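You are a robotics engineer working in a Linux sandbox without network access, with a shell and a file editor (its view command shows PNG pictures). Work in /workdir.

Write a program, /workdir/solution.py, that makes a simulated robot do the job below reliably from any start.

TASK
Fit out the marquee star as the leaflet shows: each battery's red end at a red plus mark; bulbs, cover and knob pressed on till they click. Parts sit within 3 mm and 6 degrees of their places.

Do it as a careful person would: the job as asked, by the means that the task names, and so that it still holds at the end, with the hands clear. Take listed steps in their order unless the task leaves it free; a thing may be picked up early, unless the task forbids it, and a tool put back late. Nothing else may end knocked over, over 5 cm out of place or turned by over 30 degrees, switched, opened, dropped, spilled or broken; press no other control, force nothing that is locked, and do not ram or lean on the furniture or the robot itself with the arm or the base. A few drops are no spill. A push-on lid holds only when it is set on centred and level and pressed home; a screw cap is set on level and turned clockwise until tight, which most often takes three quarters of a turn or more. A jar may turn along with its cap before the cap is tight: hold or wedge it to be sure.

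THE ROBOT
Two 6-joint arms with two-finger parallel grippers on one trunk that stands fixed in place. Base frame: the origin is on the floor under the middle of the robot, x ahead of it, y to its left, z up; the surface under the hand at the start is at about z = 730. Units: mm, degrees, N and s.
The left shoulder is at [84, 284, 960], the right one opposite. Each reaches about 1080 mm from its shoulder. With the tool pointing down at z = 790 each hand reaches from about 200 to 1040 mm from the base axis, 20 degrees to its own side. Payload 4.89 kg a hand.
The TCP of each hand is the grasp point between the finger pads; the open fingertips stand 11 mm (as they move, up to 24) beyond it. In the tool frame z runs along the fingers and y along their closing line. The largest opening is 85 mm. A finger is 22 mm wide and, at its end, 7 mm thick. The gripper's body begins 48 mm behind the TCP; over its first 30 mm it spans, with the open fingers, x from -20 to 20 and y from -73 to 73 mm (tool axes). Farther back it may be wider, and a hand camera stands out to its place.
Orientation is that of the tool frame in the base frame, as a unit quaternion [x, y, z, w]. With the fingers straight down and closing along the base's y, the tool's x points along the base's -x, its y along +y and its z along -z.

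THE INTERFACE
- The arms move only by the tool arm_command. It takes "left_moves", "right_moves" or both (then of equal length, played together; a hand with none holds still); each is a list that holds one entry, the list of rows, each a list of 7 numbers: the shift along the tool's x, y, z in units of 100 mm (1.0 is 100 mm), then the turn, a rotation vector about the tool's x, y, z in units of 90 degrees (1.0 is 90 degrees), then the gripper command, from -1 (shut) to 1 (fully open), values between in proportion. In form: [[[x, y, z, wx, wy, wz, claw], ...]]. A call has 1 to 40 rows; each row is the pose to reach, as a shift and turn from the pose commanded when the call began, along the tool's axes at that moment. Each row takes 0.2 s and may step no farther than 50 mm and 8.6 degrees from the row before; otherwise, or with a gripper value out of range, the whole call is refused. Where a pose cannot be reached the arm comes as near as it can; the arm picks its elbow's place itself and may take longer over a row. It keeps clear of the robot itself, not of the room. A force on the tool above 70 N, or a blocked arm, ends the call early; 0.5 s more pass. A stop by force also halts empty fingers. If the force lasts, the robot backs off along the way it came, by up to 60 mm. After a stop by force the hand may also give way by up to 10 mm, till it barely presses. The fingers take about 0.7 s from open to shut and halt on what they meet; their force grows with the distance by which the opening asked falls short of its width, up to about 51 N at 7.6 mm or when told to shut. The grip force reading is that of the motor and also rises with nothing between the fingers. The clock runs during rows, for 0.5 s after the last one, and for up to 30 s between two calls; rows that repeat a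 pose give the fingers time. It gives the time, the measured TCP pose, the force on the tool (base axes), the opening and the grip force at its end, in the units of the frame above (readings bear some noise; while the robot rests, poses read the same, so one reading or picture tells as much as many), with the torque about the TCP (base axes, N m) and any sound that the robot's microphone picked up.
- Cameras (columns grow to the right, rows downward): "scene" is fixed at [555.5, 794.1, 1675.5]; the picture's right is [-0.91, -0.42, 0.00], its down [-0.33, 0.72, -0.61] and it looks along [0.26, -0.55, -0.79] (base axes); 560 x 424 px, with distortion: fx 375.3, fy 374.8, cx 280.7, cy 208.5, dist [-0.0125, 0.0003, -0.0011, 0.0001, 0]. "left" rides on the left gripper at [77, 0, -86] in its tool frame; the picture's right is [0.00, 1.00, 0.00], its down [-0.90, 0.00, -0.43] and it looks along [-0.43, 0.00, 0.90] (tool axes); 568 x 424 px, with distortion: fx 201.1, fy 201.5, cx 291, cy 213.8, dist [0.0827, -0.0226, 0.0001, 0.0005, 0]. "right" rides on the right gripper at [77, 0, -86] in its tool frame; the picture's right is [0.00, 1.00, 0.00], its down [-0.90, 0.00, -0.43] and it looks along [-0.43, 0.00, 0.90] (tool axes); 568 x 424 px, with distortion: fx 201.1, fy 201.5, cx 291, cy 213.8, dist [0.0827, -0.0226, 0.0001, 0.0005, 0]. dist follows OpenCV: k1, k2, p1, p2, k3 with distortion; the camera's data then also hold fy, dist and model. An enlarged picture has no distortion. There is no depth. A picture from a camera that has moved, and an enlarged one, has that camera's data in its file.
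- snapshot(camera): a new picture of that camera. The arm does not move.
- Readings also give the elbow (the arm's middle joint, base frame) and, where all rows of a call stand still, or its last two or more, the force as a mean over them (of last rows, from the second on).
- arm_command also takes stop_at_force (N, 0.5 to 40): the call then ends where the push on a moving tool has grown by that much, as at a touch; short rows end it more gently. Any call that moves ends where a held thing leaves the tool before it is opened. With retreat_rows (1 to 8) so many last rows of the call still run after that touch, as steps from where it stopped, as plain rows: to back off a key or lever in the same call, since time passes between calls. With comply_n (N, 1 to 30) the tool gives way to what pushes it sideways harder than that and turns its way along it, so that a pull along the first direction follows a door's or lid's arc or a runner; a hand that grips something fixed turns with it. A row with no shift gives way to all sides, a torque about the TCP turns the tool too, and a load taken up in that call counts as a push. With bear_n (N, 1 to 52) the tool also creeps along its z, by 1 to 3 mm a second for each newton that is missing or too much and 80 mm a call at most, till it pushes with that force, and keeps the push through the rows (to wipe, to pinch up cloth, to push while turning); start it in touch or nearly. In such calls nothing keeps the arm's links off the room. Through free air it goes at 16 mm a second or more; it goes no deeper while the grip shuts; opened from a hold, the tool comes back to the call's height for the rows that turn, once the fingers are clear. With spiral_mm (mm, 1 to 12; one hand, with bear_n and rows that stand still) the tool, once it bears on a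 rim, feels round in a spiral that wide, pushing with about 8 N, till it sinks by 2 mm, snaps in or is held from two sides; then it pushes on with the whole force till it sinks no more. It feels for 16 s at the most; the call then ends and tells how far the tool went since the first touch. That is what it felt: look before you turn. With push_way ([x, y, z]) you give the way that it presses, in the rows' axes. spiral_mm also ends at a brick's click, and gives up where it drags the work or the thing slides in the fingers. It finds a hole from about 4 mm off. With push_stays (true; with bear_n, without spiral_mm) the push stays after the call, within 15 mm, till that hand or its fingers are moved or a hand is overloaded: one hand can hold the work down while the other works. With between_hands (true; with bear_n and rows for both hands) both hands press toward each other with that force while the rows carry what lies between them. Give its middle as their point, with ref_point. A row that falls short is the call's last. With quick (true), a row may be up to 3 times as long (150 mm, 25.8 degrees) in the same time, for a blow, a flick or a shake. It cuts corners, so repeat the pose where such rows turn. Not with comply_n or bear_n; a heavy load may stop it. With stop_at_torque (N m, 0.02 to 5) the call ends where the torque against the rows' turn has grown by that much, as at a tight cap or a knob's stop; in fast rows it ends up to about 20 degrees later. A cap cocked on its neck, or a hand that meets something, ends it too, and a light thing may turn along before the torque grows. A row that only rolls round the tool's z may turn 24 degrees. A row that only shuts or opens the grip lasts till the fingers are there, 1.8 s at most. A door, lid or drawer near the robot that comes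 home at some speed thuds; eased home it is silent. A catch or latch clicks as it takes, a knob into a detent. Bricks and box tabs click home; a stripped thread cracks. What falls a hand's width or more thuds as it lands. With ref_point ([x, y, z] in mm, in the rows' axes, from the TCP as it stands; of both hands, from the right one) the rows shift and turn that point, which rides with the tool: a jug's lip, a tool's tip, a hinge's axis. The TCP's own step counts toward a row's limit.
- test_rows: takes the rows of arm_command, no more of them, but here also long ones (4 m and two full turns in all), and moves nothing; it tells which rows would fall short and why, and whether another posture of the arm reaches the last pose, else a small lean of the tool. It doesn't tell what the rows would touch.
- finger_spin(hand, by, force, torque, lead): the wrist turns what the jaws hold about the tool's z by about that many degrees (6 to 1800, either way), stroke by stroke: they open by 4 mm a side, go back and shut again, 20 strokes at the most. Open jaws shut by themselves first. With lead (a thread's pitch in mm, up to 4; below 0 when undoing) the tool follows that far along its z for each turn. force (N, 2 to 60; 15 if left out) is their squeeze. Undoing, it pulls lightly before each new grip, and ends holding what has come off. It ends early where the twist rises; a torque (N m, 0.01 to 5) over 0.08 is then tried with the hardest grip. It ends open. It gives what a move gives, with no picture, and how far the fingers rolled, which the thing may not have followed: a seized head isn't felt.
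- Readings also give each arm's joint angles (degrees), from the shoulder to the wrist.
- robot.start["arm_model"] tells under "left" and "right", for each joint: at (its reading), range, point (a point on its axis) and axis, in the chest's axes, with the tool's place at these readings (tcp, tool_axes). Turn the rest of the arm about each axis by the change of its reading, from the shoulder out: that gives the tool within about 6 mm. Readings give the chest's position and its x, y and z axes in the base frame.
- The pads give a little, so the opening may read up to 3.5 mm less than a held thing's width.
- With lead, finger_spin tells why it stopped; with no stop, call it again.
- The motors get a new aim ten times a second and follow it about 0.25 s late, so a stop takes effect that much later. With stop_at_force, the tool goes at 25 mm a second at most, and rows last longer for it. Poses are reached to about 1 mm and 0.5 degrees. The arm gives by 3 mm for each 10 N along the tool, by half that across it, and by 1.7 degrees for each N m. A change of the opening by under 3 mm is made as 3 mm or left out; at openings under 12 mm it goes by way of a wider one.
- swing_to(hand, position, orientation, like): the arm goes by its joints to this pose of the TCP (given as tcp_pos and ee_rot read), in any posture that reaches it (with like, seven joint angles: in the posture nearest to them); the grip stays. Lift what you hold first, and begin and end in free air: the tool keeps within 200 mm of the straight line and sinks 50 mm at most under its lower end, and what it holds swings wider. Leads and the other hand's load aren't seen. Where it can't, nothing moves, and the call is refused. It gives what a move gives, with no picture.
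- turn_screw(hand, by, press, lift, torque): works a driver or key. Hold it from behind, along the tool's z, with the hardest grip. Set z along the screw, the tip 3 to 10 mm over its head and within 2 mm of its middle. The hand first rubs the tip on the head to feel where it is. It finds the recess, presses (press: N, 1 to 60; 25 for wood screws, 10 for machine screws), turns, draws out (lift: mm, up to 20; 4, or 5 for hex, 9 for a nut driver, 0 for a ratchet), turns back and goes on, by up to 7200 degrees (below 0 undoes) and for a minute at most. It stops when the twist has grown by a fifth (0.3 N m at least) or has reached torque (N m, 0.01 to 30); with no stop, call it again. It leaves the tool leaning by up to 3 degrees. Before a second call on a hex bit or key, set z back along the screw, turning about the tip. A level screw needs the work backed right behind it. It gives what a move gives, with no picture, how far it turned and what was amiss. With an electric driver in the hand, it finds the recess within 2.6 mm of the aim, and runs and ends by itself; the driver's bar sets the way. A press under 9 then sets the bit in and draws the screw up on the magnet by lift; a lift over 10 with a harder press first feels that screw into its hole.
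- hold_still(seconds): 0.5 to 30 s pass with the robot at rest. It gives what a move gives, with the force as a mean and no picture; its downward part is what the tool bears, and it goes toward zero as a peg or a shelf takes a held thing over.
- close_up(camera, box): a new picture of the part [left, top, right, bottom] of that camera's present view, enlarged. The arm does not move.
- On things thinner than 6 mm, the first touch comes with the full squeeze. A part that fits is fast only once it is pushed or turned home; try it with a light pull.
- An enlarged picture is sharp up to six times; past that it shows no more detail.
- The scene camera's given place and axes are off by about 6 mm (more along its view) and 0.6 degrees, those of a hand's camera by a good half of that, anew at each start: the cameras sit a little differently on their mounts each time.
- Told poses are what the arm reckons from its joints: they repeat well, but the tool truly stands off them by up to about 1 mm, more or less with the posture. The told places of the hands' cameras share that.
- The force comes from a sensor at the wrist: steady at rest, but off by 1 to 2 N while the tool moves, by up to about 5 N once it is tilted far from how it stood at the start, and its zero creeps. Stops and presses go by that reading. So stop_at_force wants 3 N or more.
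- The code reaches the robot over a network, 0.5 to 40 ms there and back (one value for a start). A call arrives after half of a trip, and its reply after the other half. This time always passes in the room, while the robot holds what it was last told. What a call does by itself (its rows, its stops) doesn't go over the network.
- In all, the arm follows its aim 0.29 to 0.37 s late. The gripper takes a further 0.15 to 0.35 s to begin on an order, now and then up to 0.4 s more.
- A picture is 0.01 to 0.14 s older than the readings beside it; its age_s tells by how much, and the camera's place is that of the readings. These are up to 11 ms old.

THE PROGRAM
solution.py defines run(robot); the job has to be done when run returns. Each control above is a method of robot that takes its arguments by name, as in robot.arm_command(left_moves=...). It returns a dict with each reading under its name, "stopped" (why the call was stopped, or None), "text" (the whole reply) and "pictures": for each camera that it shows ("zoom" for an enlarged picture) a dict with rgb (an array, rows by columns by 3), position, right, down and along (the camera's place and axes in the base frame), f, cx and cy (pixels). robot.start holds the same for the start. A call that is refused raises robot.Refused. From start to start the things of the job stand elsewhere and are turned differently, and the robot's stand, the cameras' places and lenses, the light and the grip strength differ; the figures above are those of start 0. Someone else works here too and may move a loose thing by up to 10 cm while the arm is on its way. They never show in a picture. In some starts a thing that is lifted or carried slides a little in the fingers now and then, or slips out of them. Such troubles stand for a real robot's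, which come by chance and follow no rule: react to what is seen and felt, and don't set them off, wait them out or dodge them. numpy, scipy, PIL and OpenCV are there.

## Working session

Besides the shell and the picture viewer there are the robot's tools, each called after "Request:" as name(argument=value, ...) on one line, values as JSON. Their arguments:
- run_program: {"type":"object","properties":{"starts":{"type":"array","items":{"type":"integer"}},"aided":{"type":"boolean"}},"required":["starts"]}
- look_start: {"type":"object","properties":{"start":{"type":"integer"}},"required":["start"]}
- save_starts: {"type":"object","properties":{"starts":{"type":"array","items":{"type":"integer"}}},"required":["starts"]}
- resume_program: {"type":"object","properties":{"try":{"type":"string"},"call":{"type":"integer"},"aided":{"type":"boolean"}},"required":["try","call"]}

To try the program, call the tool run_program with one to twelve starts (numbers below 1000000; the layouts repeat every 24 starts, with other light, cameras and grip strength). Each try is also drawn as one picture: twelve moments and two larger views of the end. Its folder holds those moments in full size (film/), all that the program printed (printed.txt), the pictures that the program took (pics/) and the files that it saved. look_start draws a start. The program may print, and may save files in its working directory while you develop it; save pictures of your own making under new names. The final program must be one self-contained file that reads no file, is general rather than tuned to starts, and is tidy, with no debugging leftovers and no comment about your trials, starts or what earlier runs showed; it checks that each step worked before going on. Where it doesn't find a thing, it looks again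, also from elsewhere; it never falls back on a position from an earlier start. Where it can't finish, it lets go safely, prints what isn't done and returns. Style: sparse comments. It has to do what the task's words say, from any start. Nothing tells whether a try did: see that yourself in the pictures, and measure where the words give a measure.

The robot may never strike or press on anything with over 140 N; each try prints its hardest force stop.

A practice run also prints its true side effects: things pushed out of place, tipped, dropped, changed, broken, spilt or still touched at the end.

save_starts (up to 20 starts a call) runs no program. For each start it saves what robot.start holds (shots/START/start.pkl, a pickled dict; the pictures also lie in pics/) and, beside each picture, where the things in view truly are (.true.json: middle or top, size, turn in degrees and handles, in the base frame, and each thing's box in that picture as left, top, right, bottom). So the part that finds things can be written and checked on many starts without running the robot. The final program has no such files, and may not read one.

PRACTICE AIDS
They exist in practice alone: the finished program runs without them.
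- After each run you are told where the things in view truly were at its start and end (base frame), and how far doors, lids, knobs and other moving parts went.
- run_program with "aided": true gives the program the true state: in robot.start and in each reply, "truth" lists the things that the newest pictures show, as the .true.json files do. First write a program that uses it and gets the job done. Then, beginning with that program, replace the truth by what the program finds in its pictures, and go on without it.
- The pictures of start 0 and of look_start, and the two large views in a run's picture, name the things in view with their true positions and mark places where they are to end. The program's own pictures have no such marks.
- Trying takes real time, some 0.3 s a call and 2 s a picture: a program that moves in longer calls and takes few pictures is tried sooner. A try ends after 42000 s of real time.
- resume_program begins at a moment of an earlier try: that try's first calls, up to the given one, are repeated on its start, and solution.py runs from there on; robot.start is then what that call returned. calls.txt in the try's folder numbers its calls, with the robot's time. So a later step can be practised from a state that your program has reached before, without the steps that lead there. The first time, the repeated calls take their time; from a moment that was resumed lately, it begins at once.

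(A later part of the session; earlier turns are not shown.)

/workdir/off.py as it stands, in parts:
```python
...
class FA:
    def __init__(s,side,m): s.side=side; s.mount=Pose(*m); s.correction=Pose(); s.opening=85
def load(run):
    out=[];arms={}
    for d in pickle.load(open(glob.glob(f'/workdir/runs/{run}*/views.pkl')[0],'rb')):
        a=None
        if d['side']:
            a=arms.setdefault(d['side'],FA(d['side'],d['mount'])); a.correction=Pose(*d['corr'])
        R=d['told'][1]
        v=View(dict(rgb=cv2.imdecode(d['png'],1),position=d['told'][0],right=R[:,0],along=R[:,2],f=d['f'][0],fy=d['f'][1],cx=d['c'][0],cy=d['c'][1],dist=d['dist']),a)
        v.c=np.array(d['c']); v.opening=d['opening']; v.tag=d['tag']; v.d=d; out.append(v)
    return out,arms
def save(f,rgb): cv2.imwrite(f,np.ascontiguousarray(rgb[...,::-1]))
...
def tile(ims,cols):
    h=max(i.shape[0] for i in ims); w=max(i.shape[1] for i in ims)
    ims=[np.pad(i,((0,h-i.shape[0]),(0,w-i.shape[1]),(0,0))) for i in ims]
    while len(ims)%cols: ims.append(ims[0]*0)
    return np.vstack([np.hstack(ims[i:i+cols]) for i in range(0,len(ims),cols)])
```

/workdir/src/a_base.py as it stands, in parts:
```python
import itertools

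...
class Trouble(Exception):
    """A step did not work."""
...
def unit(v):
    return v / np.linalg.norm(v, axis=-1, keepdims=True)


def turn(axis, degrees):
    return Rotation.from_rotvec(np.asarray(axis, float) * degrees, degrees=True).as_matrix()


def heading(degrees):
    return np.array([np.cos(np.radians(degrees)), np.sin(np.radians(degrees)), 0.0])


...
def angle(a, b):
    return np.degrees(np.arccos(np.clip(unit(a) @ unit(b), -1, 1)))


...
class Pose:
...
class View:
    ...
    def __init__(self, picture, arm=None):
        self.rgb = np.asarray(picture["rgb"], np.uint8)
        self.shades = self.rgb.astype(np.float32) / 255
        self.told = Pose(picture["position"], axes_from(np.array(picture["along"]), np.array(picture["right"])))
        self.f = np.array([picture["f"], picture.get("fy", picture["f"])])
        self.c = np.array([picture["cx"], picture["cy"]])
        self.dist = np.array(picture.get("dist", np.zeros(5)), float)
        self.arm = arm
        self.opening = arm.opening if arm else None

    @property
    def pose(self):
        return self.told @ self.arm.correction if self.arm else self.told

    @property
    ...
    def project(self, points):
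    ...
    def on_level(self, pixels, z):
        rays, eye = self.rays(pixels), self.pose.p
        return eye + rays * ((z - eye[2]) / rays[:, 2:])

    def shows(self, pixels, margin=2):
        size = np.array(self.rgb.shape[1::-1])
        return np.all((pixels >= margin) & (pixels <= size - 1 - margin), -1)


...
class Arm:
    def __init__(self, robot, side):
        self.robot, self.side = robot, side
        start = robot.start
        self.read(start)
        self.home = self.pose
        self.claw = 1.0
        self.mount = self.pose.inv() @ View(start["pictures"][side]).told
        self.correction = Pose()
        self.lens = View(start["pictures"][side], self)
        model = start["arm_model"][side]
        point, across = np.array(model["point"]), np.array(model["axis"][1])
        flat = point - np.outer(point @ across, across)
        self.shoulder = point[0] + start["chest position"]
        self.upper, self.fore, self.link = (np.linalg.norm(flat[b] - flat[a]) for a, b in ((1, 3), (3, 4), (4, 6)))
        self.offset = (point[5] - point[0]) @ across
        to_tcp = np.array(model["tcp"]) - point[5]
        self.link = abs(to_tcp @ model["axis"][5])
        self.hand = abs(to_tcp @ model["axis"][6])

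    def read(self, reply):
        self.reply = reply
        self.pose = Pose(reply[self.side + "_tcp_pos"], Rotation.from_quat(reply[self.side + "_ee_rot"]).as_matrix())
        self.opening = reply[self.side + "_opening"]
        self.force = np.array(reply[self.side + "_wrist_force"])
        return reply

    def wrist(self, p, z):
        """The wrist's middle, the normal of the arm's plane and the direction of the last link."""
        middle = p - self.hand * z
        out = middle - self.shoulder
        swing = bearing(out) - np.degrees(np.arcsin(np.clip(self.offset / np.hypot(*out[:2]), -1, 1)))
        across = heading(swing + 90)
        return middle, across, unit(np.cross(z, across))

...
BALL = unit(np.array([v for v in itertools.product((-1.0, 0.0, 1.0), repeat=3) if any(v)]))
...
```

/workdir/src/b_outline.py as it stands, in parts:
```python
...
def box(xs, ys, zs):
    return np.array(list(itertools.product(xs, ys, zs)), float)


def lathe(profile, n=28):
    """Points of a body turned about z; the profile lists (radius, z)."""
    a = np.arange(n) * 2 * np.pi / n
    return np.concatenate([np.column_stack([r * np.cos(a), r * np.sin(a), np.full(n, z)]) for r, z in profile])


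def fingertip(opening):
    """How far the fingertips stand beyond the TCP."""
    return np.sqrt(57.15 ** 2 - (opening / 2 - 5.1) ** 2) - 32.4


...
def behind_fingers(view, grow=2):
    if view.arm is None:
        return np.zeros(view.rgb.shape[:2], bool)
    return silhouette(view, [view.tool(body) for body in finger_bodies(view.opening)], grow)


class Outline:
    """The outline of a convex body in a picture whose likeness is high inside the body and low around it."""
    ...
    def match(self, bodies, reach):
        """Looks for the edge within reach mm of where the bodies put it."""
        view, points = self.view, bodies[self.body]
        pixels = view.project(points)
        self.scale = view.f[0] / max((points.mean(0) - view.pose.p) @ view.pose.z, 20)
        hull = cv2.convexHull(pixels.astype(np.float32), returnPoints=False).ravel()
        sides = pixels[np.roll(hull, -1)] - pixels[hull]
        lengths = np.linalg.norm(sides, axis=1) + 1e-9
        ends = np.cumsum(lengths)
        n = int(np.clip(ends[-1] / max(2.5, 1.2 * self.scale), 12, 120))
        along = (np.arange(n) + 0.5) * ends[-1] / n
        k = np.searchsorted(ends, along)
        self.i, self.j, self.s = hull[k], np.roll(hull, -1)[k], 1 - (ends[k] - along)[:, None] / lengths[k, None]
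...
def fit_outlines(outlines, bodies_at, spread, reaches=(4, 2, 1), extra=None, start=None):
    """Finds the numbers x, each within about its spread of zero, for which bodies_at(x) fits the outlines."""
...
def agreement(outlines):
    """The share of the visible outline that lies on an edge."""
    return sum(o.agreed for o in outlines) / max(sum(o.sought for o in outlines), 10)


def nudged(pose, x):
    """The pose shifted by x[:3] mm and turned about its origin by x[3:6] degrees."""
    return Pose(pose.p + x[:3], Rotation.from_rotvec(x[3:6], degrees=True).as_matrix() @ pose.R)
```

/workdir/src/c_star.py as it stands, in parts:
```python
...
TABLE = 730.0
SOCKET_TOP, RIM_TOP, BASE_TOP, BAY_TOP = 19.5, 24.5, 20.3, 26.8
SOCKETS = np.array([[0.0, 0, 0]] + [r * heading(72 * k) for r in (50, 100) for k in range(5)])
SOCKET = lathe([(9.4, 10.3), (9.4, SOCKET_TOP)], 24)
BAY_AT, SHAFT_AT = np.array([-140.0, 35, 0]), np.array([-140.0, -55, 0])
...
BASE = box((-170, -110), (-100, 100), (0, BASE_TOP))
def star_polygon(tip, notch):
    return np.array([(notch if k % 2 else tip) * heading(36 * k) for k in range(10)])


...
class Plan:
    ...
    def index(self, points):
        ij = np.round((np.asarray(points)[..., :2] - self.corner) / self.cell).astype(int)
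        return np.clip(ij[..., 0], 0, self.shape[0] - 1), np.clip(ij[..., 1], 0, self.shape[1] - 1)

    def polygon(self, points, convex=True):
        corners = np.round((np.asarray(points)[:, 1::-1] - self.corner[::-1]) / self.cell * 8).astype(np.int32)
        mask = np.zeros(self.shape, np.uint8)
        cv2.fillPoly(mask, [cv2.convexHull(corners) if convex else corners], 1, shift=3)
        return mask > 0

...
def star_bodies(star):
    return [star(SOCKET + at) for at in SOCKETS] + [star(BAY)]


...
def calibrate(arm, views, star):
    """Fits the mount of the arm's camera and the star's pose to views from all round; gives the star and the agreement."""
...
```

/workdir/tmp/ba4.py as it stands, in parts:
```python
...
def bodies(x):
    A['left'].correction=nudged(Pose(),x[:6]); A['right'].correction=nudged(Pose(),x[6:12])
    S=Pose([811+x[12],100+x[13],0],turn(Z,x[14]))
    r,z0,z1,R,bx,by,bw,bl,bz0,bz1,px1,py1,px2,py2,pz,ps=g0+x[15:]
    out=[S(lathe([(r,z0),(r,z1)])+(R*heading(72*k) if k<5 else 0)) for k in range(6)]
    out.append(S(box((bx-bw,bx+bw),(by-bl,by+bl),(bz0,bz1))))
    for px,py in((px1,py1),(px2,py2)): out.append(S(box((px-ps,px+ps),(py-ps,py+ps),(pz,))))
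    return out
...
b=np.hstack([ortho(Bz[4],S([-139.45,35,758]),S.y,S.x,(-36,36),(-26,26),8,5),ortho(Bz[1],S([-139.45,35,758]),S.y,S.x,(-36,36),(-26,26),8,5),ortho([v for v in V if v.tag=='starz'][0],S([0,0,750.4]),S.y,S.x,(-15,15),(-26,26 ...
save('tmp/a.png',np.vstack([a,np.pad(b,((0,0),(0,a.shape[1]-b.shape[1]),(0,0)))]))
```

```bash
cd /workdir
python3 - <<'E'
s=open('src/c_star.py').read()
s=s.replace("19.5, 24.5, 20.3, 26.8","21.0, 26.0, 21.8, 28.3").replace("(9.4, 10.3)","(9.4, 11.8)")
open('src/c_star.py','w').write(s)
s=open('src/a_base.py').read()
s=s.replace('''        self.correction = Pose()
''','''        self.correction = Pose()
        self.white = np.ones(3, np.float32)
''')
s=s.replace('''        self.upper, self.fore, self.link = (np.linalg.norm(flat[b] - flat[a]) for a, b in ((1, 3), (3, 4), (4, 6)))''','''        self.upper, self.fore = np.linalg.norm(flat[3] - flat[1]), np.linalg.norm(flat[4] - flat[3])''')
s=s.replace('''        self.opening = arm.opening if arm else None
''','''        self.opening = arm.opening if arm else None

    @functools.cached_property
    def colours(self):
        return Colours(self)
''').replace("import itertools","import functools\nimport itertools")
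s=s.replace('''    def shows(self''','''    def scale_at(self, point):
        """Pixels to the mm."""
        return self.f[0] / max((point - self.pose.p) @ self.pose.z, 20)

    def shows(self''')
open('src/a_base.py','w').write(s)
s=open('src/b_outline.py').read()
s=s.replace("view.f[0] / max((points.mean(0) - view.pose.p) @ view.pose.z, 20)","view.scale_at(points.mean(0))")
open('src/b_outline.py','w').write(s)
s=open('off.py').read()
s=s.replace("s.opening=85","s.opening=85; s.white=np.ones(3,np.float32)").replace("a.correction=Pose(*d['corr'])","a.correction=Pose(*d['corr']); a.white=d.get('white',a.white)")
open('off.py','w').write(s)
E
cat >> src/c_star.py <<'E'


def white_of(views, star):
    """The colour cast of a camera, from the star's white base."""
    spots = star(box((-160, -140, -125), (-35, -25, -15, 80), (BASE_TOP,)))
    shades = []
    for view in views:
        pixels = view.project(spots)
        u, v = pixels[view.shows(pixels)].round().astype(int).T
        rgb = cv2.blur(view.rgb, (5, 5))[v, u].astype(np.float32)
        rgb = rgb[(rgb.max(1) < 250) & (rgb.min(1) > 100)]
        shades += list(rgb / rgb.mean(1, keepdims=True))
    return np.median(shades, 0) if shades else np.ones(3, np.float32)
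E
cat > src/d_parts.py <<'E'


# ---------------------------------------------------------------- colours

def chroma(rgb):
    share = np.asarray(rgb, np.float32)
    share = share / (share.sum(-1, keepdims=True) + 12)
    red, green, blue = np.moveaxis(share, -1, 0)
    return (red - green) * 0.707 + 1j * (red + green - 2 * blue) * 0.408


WOOD, MAT = chroma((177, 149, 112)), chroma((97, 82, 77))
# Each paint with its range of tones, in degrees round from the wood's tone.
PAINTS = {"yellow": ((205, 178, 67), 12, 50), "green": ((82, 158, 89), 60, 132), "teal": ((72, 166, 170), 134, 167),
          "blue": ((71, 126, 202), 168, 198), "purple": ((113, 81, 154), 200, 250), "pink": ((228, 140, 177), 252, 305),
          "red": ((184, 60, 57), 306, 331), "orange": ((213, 121, 69), 332, 351)}


class Colours:
    def __init__(self, view):
        rgb = cv2.GaussianBlur(view.rgb.astype(np.float32), (0, 0), 0.6) / view.arm.white
        self.chroma, self.value = chroma(rgb), rgb.mean(2)
        self.free = ~behind_fingers(view, 3)
        tone = np.degrees(np.angle(self.chroma / WOOD - 0.5)) % 360
        self.masks = {}
        for paint, (_, low, high) in PAINTS.items():
            mask = (tone >= low - 1) & (tone < high + 1) & (self.strength(paint) > 0.45) & (self.value > 22) & self.free
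            self.masks[paint] = cv2.morphologyEx(mask.astype(np.uint8), cv2.MORPH_OPEN, np.ones((3, 3), np.uint8)) > 0

    def strength(self, paint):
        full = chroma(PAINTS[paint][0])
        ground = WOOD * np.clip((full / WOOD).real, 0, 1)
        return ((self.chroma - ground) / (full - ground)).real

    def likeness(self, paints):
        maps = []
        for paint in paints:
            aside = np.abs(((self.chroma - WOOD / 2) / (chroma(PAINTS[paint][0]) - WOOD / 2)).imag)
            maps.append(np.clip(self.strength(paint) - 1.5 * np.maximum(aside - 0.25, 0), -0.3, 1))
        return np.max(maps, 0).astype(np.float32)

    def mask(self, paints):
        mask = np.any([self.masks[paint] for paint in paints], 0).astype(np.uint8)
        return ndimage.binary_fill_holes(cv2.morphologyEx(mask, cv2.MORPH_CLOSE, np.ones((3, 3), np.uint8)))

    def grounds(self):
        """Where the picture shows wood (1) or a dark mat (2)."""
        tint = cv2.blur(np.dstack([self.chroma.real, self.chroma.imag]), (3, 3)) @ np.array([1, 1j]) / WOOD
        wood = (np.abs(np.angle(tint, deg=True)) < 11) & (np.abs(tint) > 0.55) & (np.abs(tint) < 1.5) & self.free
        bright = np.percentile(self.value[wood], 70) if wood.sum() > 500 else 170
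        mat = (np.abs(tint - MAT / WOOD) < 0.33) & (self.value < 0.76 * bright) & (self.value > 0.2 * bright)
        return np.where(mat, 2, wood).astype(np.uint8)


# ---------------------------------------------------------------- the parts
# A part's z is its axis: from a bulb's stem to its dome, from the knob's hole to its top, toward a battery's red end.

class Kind:
    def __init__(self, name, body, thickness, stem=()):
        self.name, self.body, self.thickness = name, body, thickness
        self.pieces = [body] + list(stem)
        self.solid = np.vstack(self.pieces)
        self.middle = (body.min(0) + body.max(0)) / 2


def rounded_box(half_x, half_y, height, r):
    ball = lathe([(r * np.cos(a), r * np.sin(a)) for a in np.radians([-75, -30, 0, 30, 75])], 8)
    return (box((r - half_x, half_x - r), (r - half_y, half_y - r), (r - 0.3, height - r))[:, None] + ball).reshape(-1, 3)


BULB = Kind("bulb", lathe([(13, 0), (13.85, 1), (13.85, 16.5), (12.7, 20.3), (9.9, 23.6), (5.5, 26), (1, 27)]), (9.5, 19),
            [lathe([(5.5, 0), (5.5, -8), (3.3, -11)], 12)])
KNOB = Kind("knob", lathe([(11, 0), (11, 16.1), (9.5, 18)]), (6, 16))
BATTERY = Kind("battery", lathe([(5.5, -24.7), (7, -23.2), (7, 23.2), (5.5, 24.7)], 20), (4, 9.4))
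COVER = Kind("cover", rounded_box(34.5, 25.6, 19.3, 3), (12, 40))
SORTS = [(BULB, (paint,)) for paint in ("yellow", "red", "blue", "orange", "purple", "green")] + [
    (BATTERY, ("blue", "red")), (KNOB, ("pink",)), (COVER, ("teal",))]


class Part:
    """A loose part: first only spotted, with a pose once it has been fitted to close views."""

    def __init__(self, sort, at, rating=0.0):
        self.sort, (self.kind, self.paints) = sort, sort
        self.at, self.rating, self.pose = np.array(at, float), rating, None
        self.failures = 0

    def put(self, pose):
        self.pose, self.at = pose, pose(self.kind.middle)


def spots_of(view, sort):
    """The middles (pixels) of the patches that are as thick as a part of this sort, each with its thickness and area."""
    kind, paints = sort
    mask = view.colours.mask(paints[:1])
    labels, _ = ndimage.label(mask)
    inside = cv2.distanceTransform(mask.astype(np.uint8), cv2.DIST_L2, 5)
    found = []
    for label, window in enumerate(ndimage.find_objects(labels), 1):
        v, u = np.nonzero(labels[window] == label)
        pixels = np.column_stack([u + window[1].start, v + window[0].start])
        if len(pixels) < 20 or view.rays(pixels[:1])[0, 2] > -0.3:
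            continue
        scale = view.scale_at(view.on_level(pixels.mean(0), TABLE + 20)[0])
        radius = (inside[pixels[:, 1], pixels[:, 0]] + 0.3) / scale
        span = 17.5 if kind is BULB else 60
        left = np.ones(len(pixels), bool)
        while left.any():
            k = np.argmax(radius * left)
            if not kind.thickness[0] <= radius[k] <= kind.thickness[1]:
                break
            distance = np.linalg.norm(pixels - pixels[k], axis=1) / scale
            found.append((pixels[distance < span].mean(0), radius[k], np.sum(distance < 2 * span) / scale ** 2))
            left &= distance > 1.25 * span
    return found


def meeting(views, pixels):
    """The point nearest to the rays through these pixels, and by how much they miss it."""
    rays = [view.rays(uv)[0] for view, uv in zip(views, pixels)]
    across = [np.eye(3) - np.outer(ray, ray) for ray in rays]
    point = np.linalg.lstsq(sum(across), sum(a @ view.pose.p for a, view in zip(across, views)), rcond=None)[0]
    return point, max(np.linalg.norm(a @ (point - view.pose.p)) for a, view in zip(across, views))


def overlap(view, mask, body):
    """How well the body's silhouette covers the mask about it, from 0 to 1."""
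    pixels = view.project(body)
    pad = 7 * view.scale_at(body.mean(0))
    (u0, v0), (u1, v1) = np.clip([pixels.min(0) - pad, pixels.max(0) + pad], 0, mask.shape[::-1]).astype(int)
    if min(u1 - u0, v1 - v0) < 3:
        return 0.0
    drawn = np.zeros((v1 - v0, u1 - u0), np.uint8)
    cv2.fillConvexPoly(drawn, cv2.convexHull(np.clip(pixels - (u0, v0), -9999, 9999).round().astype(np.int32)), 1)
    drawn, seen = (drawn > 0) & view.colours.free[v0:v1, u0:u1], mask[v0:v1, u0:u1]
    return np.sum(drawn & seen) / max(np.sum(drawn | seen), 1)


def part_outline(view, sort, body=0, **options):
    others = view.colours.mask([paint for paint in PAINTS if paint not in sort[1] + ("yellow", "orange")])
    hidden = ~view.colours.free | (cv2.morphologyEx(others.astype(np.uint8), cv2.MORPH_OPEN, np.ones((9, 9), np.uint8)) > 0)
    return Outline(view, view.colours.likeness(sort[1]), body, hidden, **options)


def refine(views, sort, pose, spread, reaches=(3, 1.5, 1)):
    """The pose fitted to the part's outline in the views, and the agreement."""
    kind = sort[0]
    outlines = [part_outline(view, sort) for view in views]
    about, back = pose @ Pose(kind.middle), Pose(-kind.middle)
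    x = fit_outlines(outlines, lambda x: [(nudged(about, x) @ back)(kind.body)], spread, reaches)
    return nudged(about, x) @ back, agreement(outlines)


def attitudes(kind):
    if kind is COVER:
        return [turn(Z, yaw) @ lean for yaw in range(0, 180, 10) for lean in (np.eye(3), turn(X, 90), turn(Y, 90))]
    rings = [(0, 360), (30, 45), (60, 30), (90, 15), (120, 30), (150, 45), (180, 360)]
    return [turn(Z, yaw) @ turn(Y, tilt) for tilt, step in rings for yaw in range(0, 360, step)]


def measure(views, sort, at):
    """The pose of the part that is seen at this point, or None if no such part fits there."""
    kind, paints = sort
    patch = np.array([0, 0, -6.5]) if kind is BATTERY else kind.middle - (kind is BULB) * Z
    masks = [view.colours.mask(paints) for view in views]

    def cover(pose):
        return np.mean([overlap(view, mask, pose(kind.body)) for view, mask in zip(views, masks)])

    guesses = sorted((Pose(at - R @ patch, R) for R in attitudes(kind)), key=cover, reverse=True)
    tried, best = [], (0.0, None)
    for guess in guesses[:14]:
        if len(tried) < 3 and all(angle(guess.z, other.z) > 40 for other in tried):
            tried.append(guess)
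            pose, agreed = refine(views, sort, guess, [8, 8, 8, 30, 30, 30], (4, 3, 1.5, 1))
            covered = cover(pose)
            if agreed > 0.5 and covered > 0.6 and agreed + covered > best[0]:
                best = (agreed + covered, pose)
            if best[0] > 1.8 and kind is not KNOB:
                break
    return best[1]


def parts_in(views):
    """The parts that both close views show."""
    parts = []
    for sort in SORTS:
        first, second = (spots_of(view, sort) for view in views[:2])
        for spot, *_ in first:
            pairs = [meeting(views[:2], (spot, other)) for other, *_ in second]
            pairs = [(miss, at) for at, miss in pairs if miss < 6 and TABLE - 5 < at[2] < TABLE + 55]
            if pairs:
                parts.append(Part(sort, min(pairs, key=lambda pair: pair[0])[1]))
    return parts


def hole_shown(view, pose):
    """Whether the knob's end that faces the camera has the hole, and which end that is (-1 for the pose's bottom)."""
    facing = unit(view.pose.p - pose(KNOB.middle)) @ pose.z
    if abs(facing) < 0.45:
        return None, 0
    end = 18.0 if facing > 0 else 0.0
    middle, ring = (np.median(cv2.remap(view.colours.value, view.project(pose(lathe(profile, 16)))[None].astype(np.float32),
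                                        None, cv2.INTER_LINEAR)) for profile in ([(1, end), (2.2, end)], [(7, end)]))
    return middle < 0.86 * ring, np.sign(facing)
E
cat > src/e_desk.py <<'E'


# ---------------------------------------------------------------- the table and what stands on it

BOARD_TOP, RACK_TOP, CLUTTER_TOP, TALL = 9.0, 20.0, 24.0, 900.0
MARGINS = (0, 2, 4, 6, 10, 16)


def disc(radius):
    return cv2.getStructuringElement(cv2.MORPH_ELLIPSE, (2 * radius + 1,) * 2)


def grown(mask, cells):
    change = cv2.dilate if cells > 0 else cv2.erode
    return change(mask.astype(np.uint8), disc(abs(cells))) > 0


def patches(mask, least):
    labels, _ = ndimage.label(mask)
    sizes = np.bincount(labels.ravel())
    return [labels == k for k in np.argsort(-sizes) if k and sizes[k] >= least]


class Desk(Plan):
    def __init__(self):
        super().__init__((300, 1450), (-900, 1000), 2)
        self.top = self.boards = self.racks = self.bare = np.zeros(self.shape, bool)
        self.fixed = np.zeros(self.shape, np.float32)

    def oblong(self, mask):
        (x, y), size, yaw = cv2.minAreaRect(self.xy[mask].astype(np.float32))
        return self.polygon(cv2.boxPoints(((x, y), size, yaw)))

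    def star_area(self, star):
        return self.polygon(star(star_polygon(146, 71)), False) | self.polygon(star(BASE))

    def learn(self, views, star):
        """Finds the table top, the boards with their racks, and what stands high."""
        wood, mat, rack, beside_rack, pale, seen = np.zeros((6, *self.shape), bool)
        for view in views:
            grounds = view.colours.grounds()
            ground, valid = self.seen(view, TABLE, grounds)
            wood |= valid & (ground == 1)
            seen |= valid
            white = (np.abs(view.colours.chroma) < 0.04) & (view.colours.value > 90)
            pale |= valid & (self.seen(view, TABLE, white.astype(np.uint8))[0] > 0)
            ground, valid = self.seen(view, TABLE + BOARD_TOP, grounds)
            mat |= valid & (ground == 2)
            ground, valid = self.seen(view, TABLE + RACK_TOP, grounds)
            rack |= valid & (ground == 1)
            beside_rack |= valid & (ground == 2)
        own = self.star_area(star)
        level = grown(grown(grown(grown(wood | mat | own, 2), -2), -8), 8)
        top = next((patch for patch in patches(level, 20000) if patch[self.index(star.p)]), None)
        if top is None:
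            raise Trouble("the table top was not seen")
        x, y = self.xy[..., 0], self.xy[..., 1]
        front = np.median(x[top.argmax(0), 0][top.any(0)])
        near = top & (x < front + 130)
        right, left = y[near].min(), y[near].max()
        self.top = (x > front) & (y > right) & (y < left) & (x < x[top].max())
        self.boards = np.zeros(self.shape, bool)
        for patch in patches(grown(grown(mat & self.top & ~grown(own, 4), -3), 3), 5000):
            self.boards |= self.oblong(patch)
        self.racks = np.zeros(self.shape, bool)
        for patch in patches(grown(grown(rack & ~beside_rack & grown(self.boards, -2), -2), 2), 150):
            self.racks |= self.oblong(patch)
        self.racks &= ~grown(beside_rack, -1)
        self.bare = self.top & np.where(self.boards, mat, wood)
        behind = self.top & (x > star.p[0] + 100) & ~grown(own | self.boards, 6)
        self.fixed = np.where(behind & grown(grown(~self.bare, -1), 1) & (x > front + 440), CLUTTER_TOP, 0).astype(np.float32)
        for patch in patches(grown(grown(grown(grown(pale & ~wood & behind, 2), -2), -6), 6), 2500):
            slope = np.cumsum(np.maximum.accumulate(grown(patch, 3), 0), 0) * self.cell * 1.2
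            self.fixed = np.maximum(self.fixed, np.where(slope > 0, slope + 6, 0).astype(np.float32))
            self.top = self.top & (slope == 0)
        self.fixed[((y < right - 10) | (y > left + 10)) & (x > front + 330) | (x > front + 680)] = TALL

    def trim(self, view):
        """A close view shows more exactly where the racks end."""
        ground, valid = self.seen(view, TABLE + RACK_TOP, view.colours.grounds())
        self.racks = self.racks & ~(valid & (ground == 2))

    def ground(self, point):
        return TABLE + BOARD_TOP * self.boards[self.index(point)]

    def relief(self, star, bodies):
        """The heights of everything, with the star and these convex bodies."""
        height = np.maximum(self.fixed, np.where(self.racks, RACK_TOP, BOARD_TOP * self.boards)).astype(np.float32)
        rim = self.polygon(star(star_polygon(146, 71)), False)
        height[rim] = RIM_TOP
        height[self.polygon(star(star_polygon(135, 65.5)), False)] = 12
        height += TABLE
        shaft = lathe([(3, BASE_TOP), (3, 34)], 8) + SHAFT_AT
        for body in [star(BASE), star(shaft)] + star_bodies(star) + list(bodies):
            levels = np.linspace(body[:, 2].mean(), body[:, 2].max(), 4)
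            for low, high in zip([0, *levels[1:3]], levels[1:]):
                area = self.polygon(body[body[:, 2] >= low])
                height[area] = np.maximum(height[area], high)
        return Relief(self, height)


class Relief:
    def __init__(self, plan, height):
        self.plan = plan
        self.heights = np.stack([cv2.dilate(height, disc(margin // plan.cell)) for margin in MARGINS])

    def gaps(self, points):
        i, j = self.plan.index(points)
        return points[:, 2] - self.heights[:, i, j]

    def room(self, points):
        """About how many mm of room the points have; a gap from above counts for more, as heights are known well."""
        return np.minimum(np.array(MARGINS)[:, None] + 1.0, 2.5 * self.gaps(points)).max(0).min()

    def lift(self, points):
        """By how much the points have to rise to pass well over everything."""
        return max(0.0, 14 - self.gaps(points)[-1].min())


@functools.lru_cache(None)
def hand_points(opening):
    """Points on the gripper and its camera, in the tool's frame."""
    tip, y = fingertip(opening), opening / 2
    back = tip - np.arange(3, 40, 4.0)
    finger = np.vstack([box(np.linspace(-8.5, 8.5, 6), (y + 0.5, y + 3.5, y + 7), (tip,)),
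                        box((-11, 11), (y + 0.5, y + 3.5, y + 7), back),
                        box((-7.5, -2.5, 2.5, 7.5), (y + 10, y + 13), back[1:] + 1),
                        box((-15, 0, 15), y + np.arange(0, 16, 5), (tip - 38, tip - 50)),
                        box((-12, 0, 12), y + np.arange(20, 34, 6), (tip - 44, tip - 54)),
                        box((-21, 21), np.linspace(6, y + 14, 6), (tip - 62, -60, -80)),
                        box((-15, 15), (y + 38, 70), (-55, -80))])
    camera = np.vstack([box((x,), (-19, -6, 6, 19), (z,)) for x, z in ((62, -89), (76, -83), (91, -77), (97, -92), (103, -106))])
    return np.vstack([finger, finger * (1, -1, 1), camera, lathe([(41, z) for z in (-97, -125, -160, -200)], 16)])


def arm_points(arm, pose, opening):
    middle, across, link = arm.wrist(pose.p, pose.z)
    joint = middle - arm.link * link
    forearm = joint - arm.offset * across
    joints = np.array([middle, joint, (joint + forearm) / 2, forearm - 0.2 * arm.offset * across])
    return np.vstack([pose(hand_points(round(opening))), (joints[:, None] + 58 * BALL).reshape(-1, 3)])
E
cat > tmp/o.py <<'E'
from off import *
import time
ims=[]
names='yellow red green purple orange blue red green purple orange blue'.split()
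for s in (1,3,6,8,12,17):
    V,A=load(f'007_start{s}'); TT=V[0].d['truth']; T=TT[0]
    S=Pose(np.array(T['centre'])*[1,1,0]+[0,0,730]+12.5*heading(T['yaw']+90),turn(Z,T['yaw']+90))
    vs=[v for v in V if v.tag.startswith('survey')]
    for side in A: A[side].white=white_of([v for v in vs if v.arm.side==side],S)
    t=time.time(); d=Desk(); d.learn(vs,S); t1=time.time(); r=d.relief(S,[]); t2=time.time()
    h=r.heights[0]-730
    im=np.dstack([np.clip(h*7,0,255),np.clip(h*7,0,255)*.8+40*d.top,np.clip(h,0,255)+60*d.bare]).clip(0,255).astype(np.uint8)
    for t_ in TT[1:]:
        i,j=d.index(np.array(t_['centre'])); cv2.circle(im,(int(j),int(i)),9,(255,255,255),1)
    for v in vs:
        for sort in SORTS:
            for uv,rad,area in spots_of(v,sort):
                P=v.on_level(uv,750)[0]; i,j=d.index(P)
                if d.top[i,j]: cv2.circle(im,(int(j),int(i)),3,PAINTS[sort[1][0]][0] if sort[0] is not BATTERY else (0,0,255),-1)
    print(s,A['left'].white,A['right'].white,round(t1-t,2),round(t2-t1,2),round(time.time()-t2,2))
    ims.append(cv2.resize(im[110:560,150:900],None,fx=.75,fy=.75,interpolation=cv2.INTER_AREA))
save('tmp/a.png',tile(ims,3))
V,A=load('008')
for side in A:
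    cal=[v for v in V if v.tag=='cal' and v.arm.side==side]
    st,ag=calibrate(A[side],cal,Pose([812,100,730])); A[side].white=white_of(cal,st)
for tag in ('orange','knob','cover','battery','green'):
    vs=[v for v in V if v.tag==tag]
    for p in parts_in(vs[:2]):
        t=time.time(); q=measure(vs[:2],p.sort,p.at); print(tag,p.paints,p.at,q and (q.p,q.z),round(time.time()-t,2),[hole_shown(v,q) for v in vs] if p.kind is KNOB else '')
E
./py tmp/o.py
```

```text
1 [0.99 1.   1.  ] [1. 1. 1.] 2.12 0.03 0.5
3 [0.95 1.01 1.03] [1.03 1.   0.97] 1.92 0.03 0.49
6 [0.99 1.   1.01] [1.02 0.99 0.99] 2.03 0.04 0.5
8 [1.01 1.   0.99] [1.03 1.   0.98] 2.07 0.04 0.51
12 [0.99 1.01 1.  ] [1.02 1.   0.98] 2.07 0.03 0.5
17 [1.01 1.01 0.98] [1.03 1.   0.97] 2.17 0.04 0.52
orange ('blue',) [736.06 412.58 754.3 ] (array([739.  , 422.34, 762.44]), array([-0.23, -0.55, -0.8 ])) 0.24 
orange ('orange',) [743.24 371.93 752.16] (array([736.8 , 360.71, 752.08]), array([0.52, 0.86, 0.01])) 0.07 
knob ('pink',) [628.52 267.66 741.12] (array([636.19, 272.59, 740.61]), array([-0.81, -0.58, -0.03])) 0.18 [(None, 0), (np.False_, np.float64(1.0)), (np.False_, np.float64(-1.0)), (None, 0)]
knob ('teal',) [651.91 319.14 750.86] None 0.18 
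cover ('teal',) [661.93 342.44 746.65] (array([666.13, 343.82, 738.64]), array([-0.01,  0.  ,  1.  ])) 0.09 
battery ('blue', 'red') [ 698.1  -137.64  749.29] (array([ 698.51, -144.43,  748.79]), array([ 0.  , -1.  , -0.01])) 0.07 
green ('green',) [ 784.18 -134.93  759.73] (array([ 784.75, -134.85,  749.15]), array([-0.  , -0.01,  1.  ])) 0.1 
```

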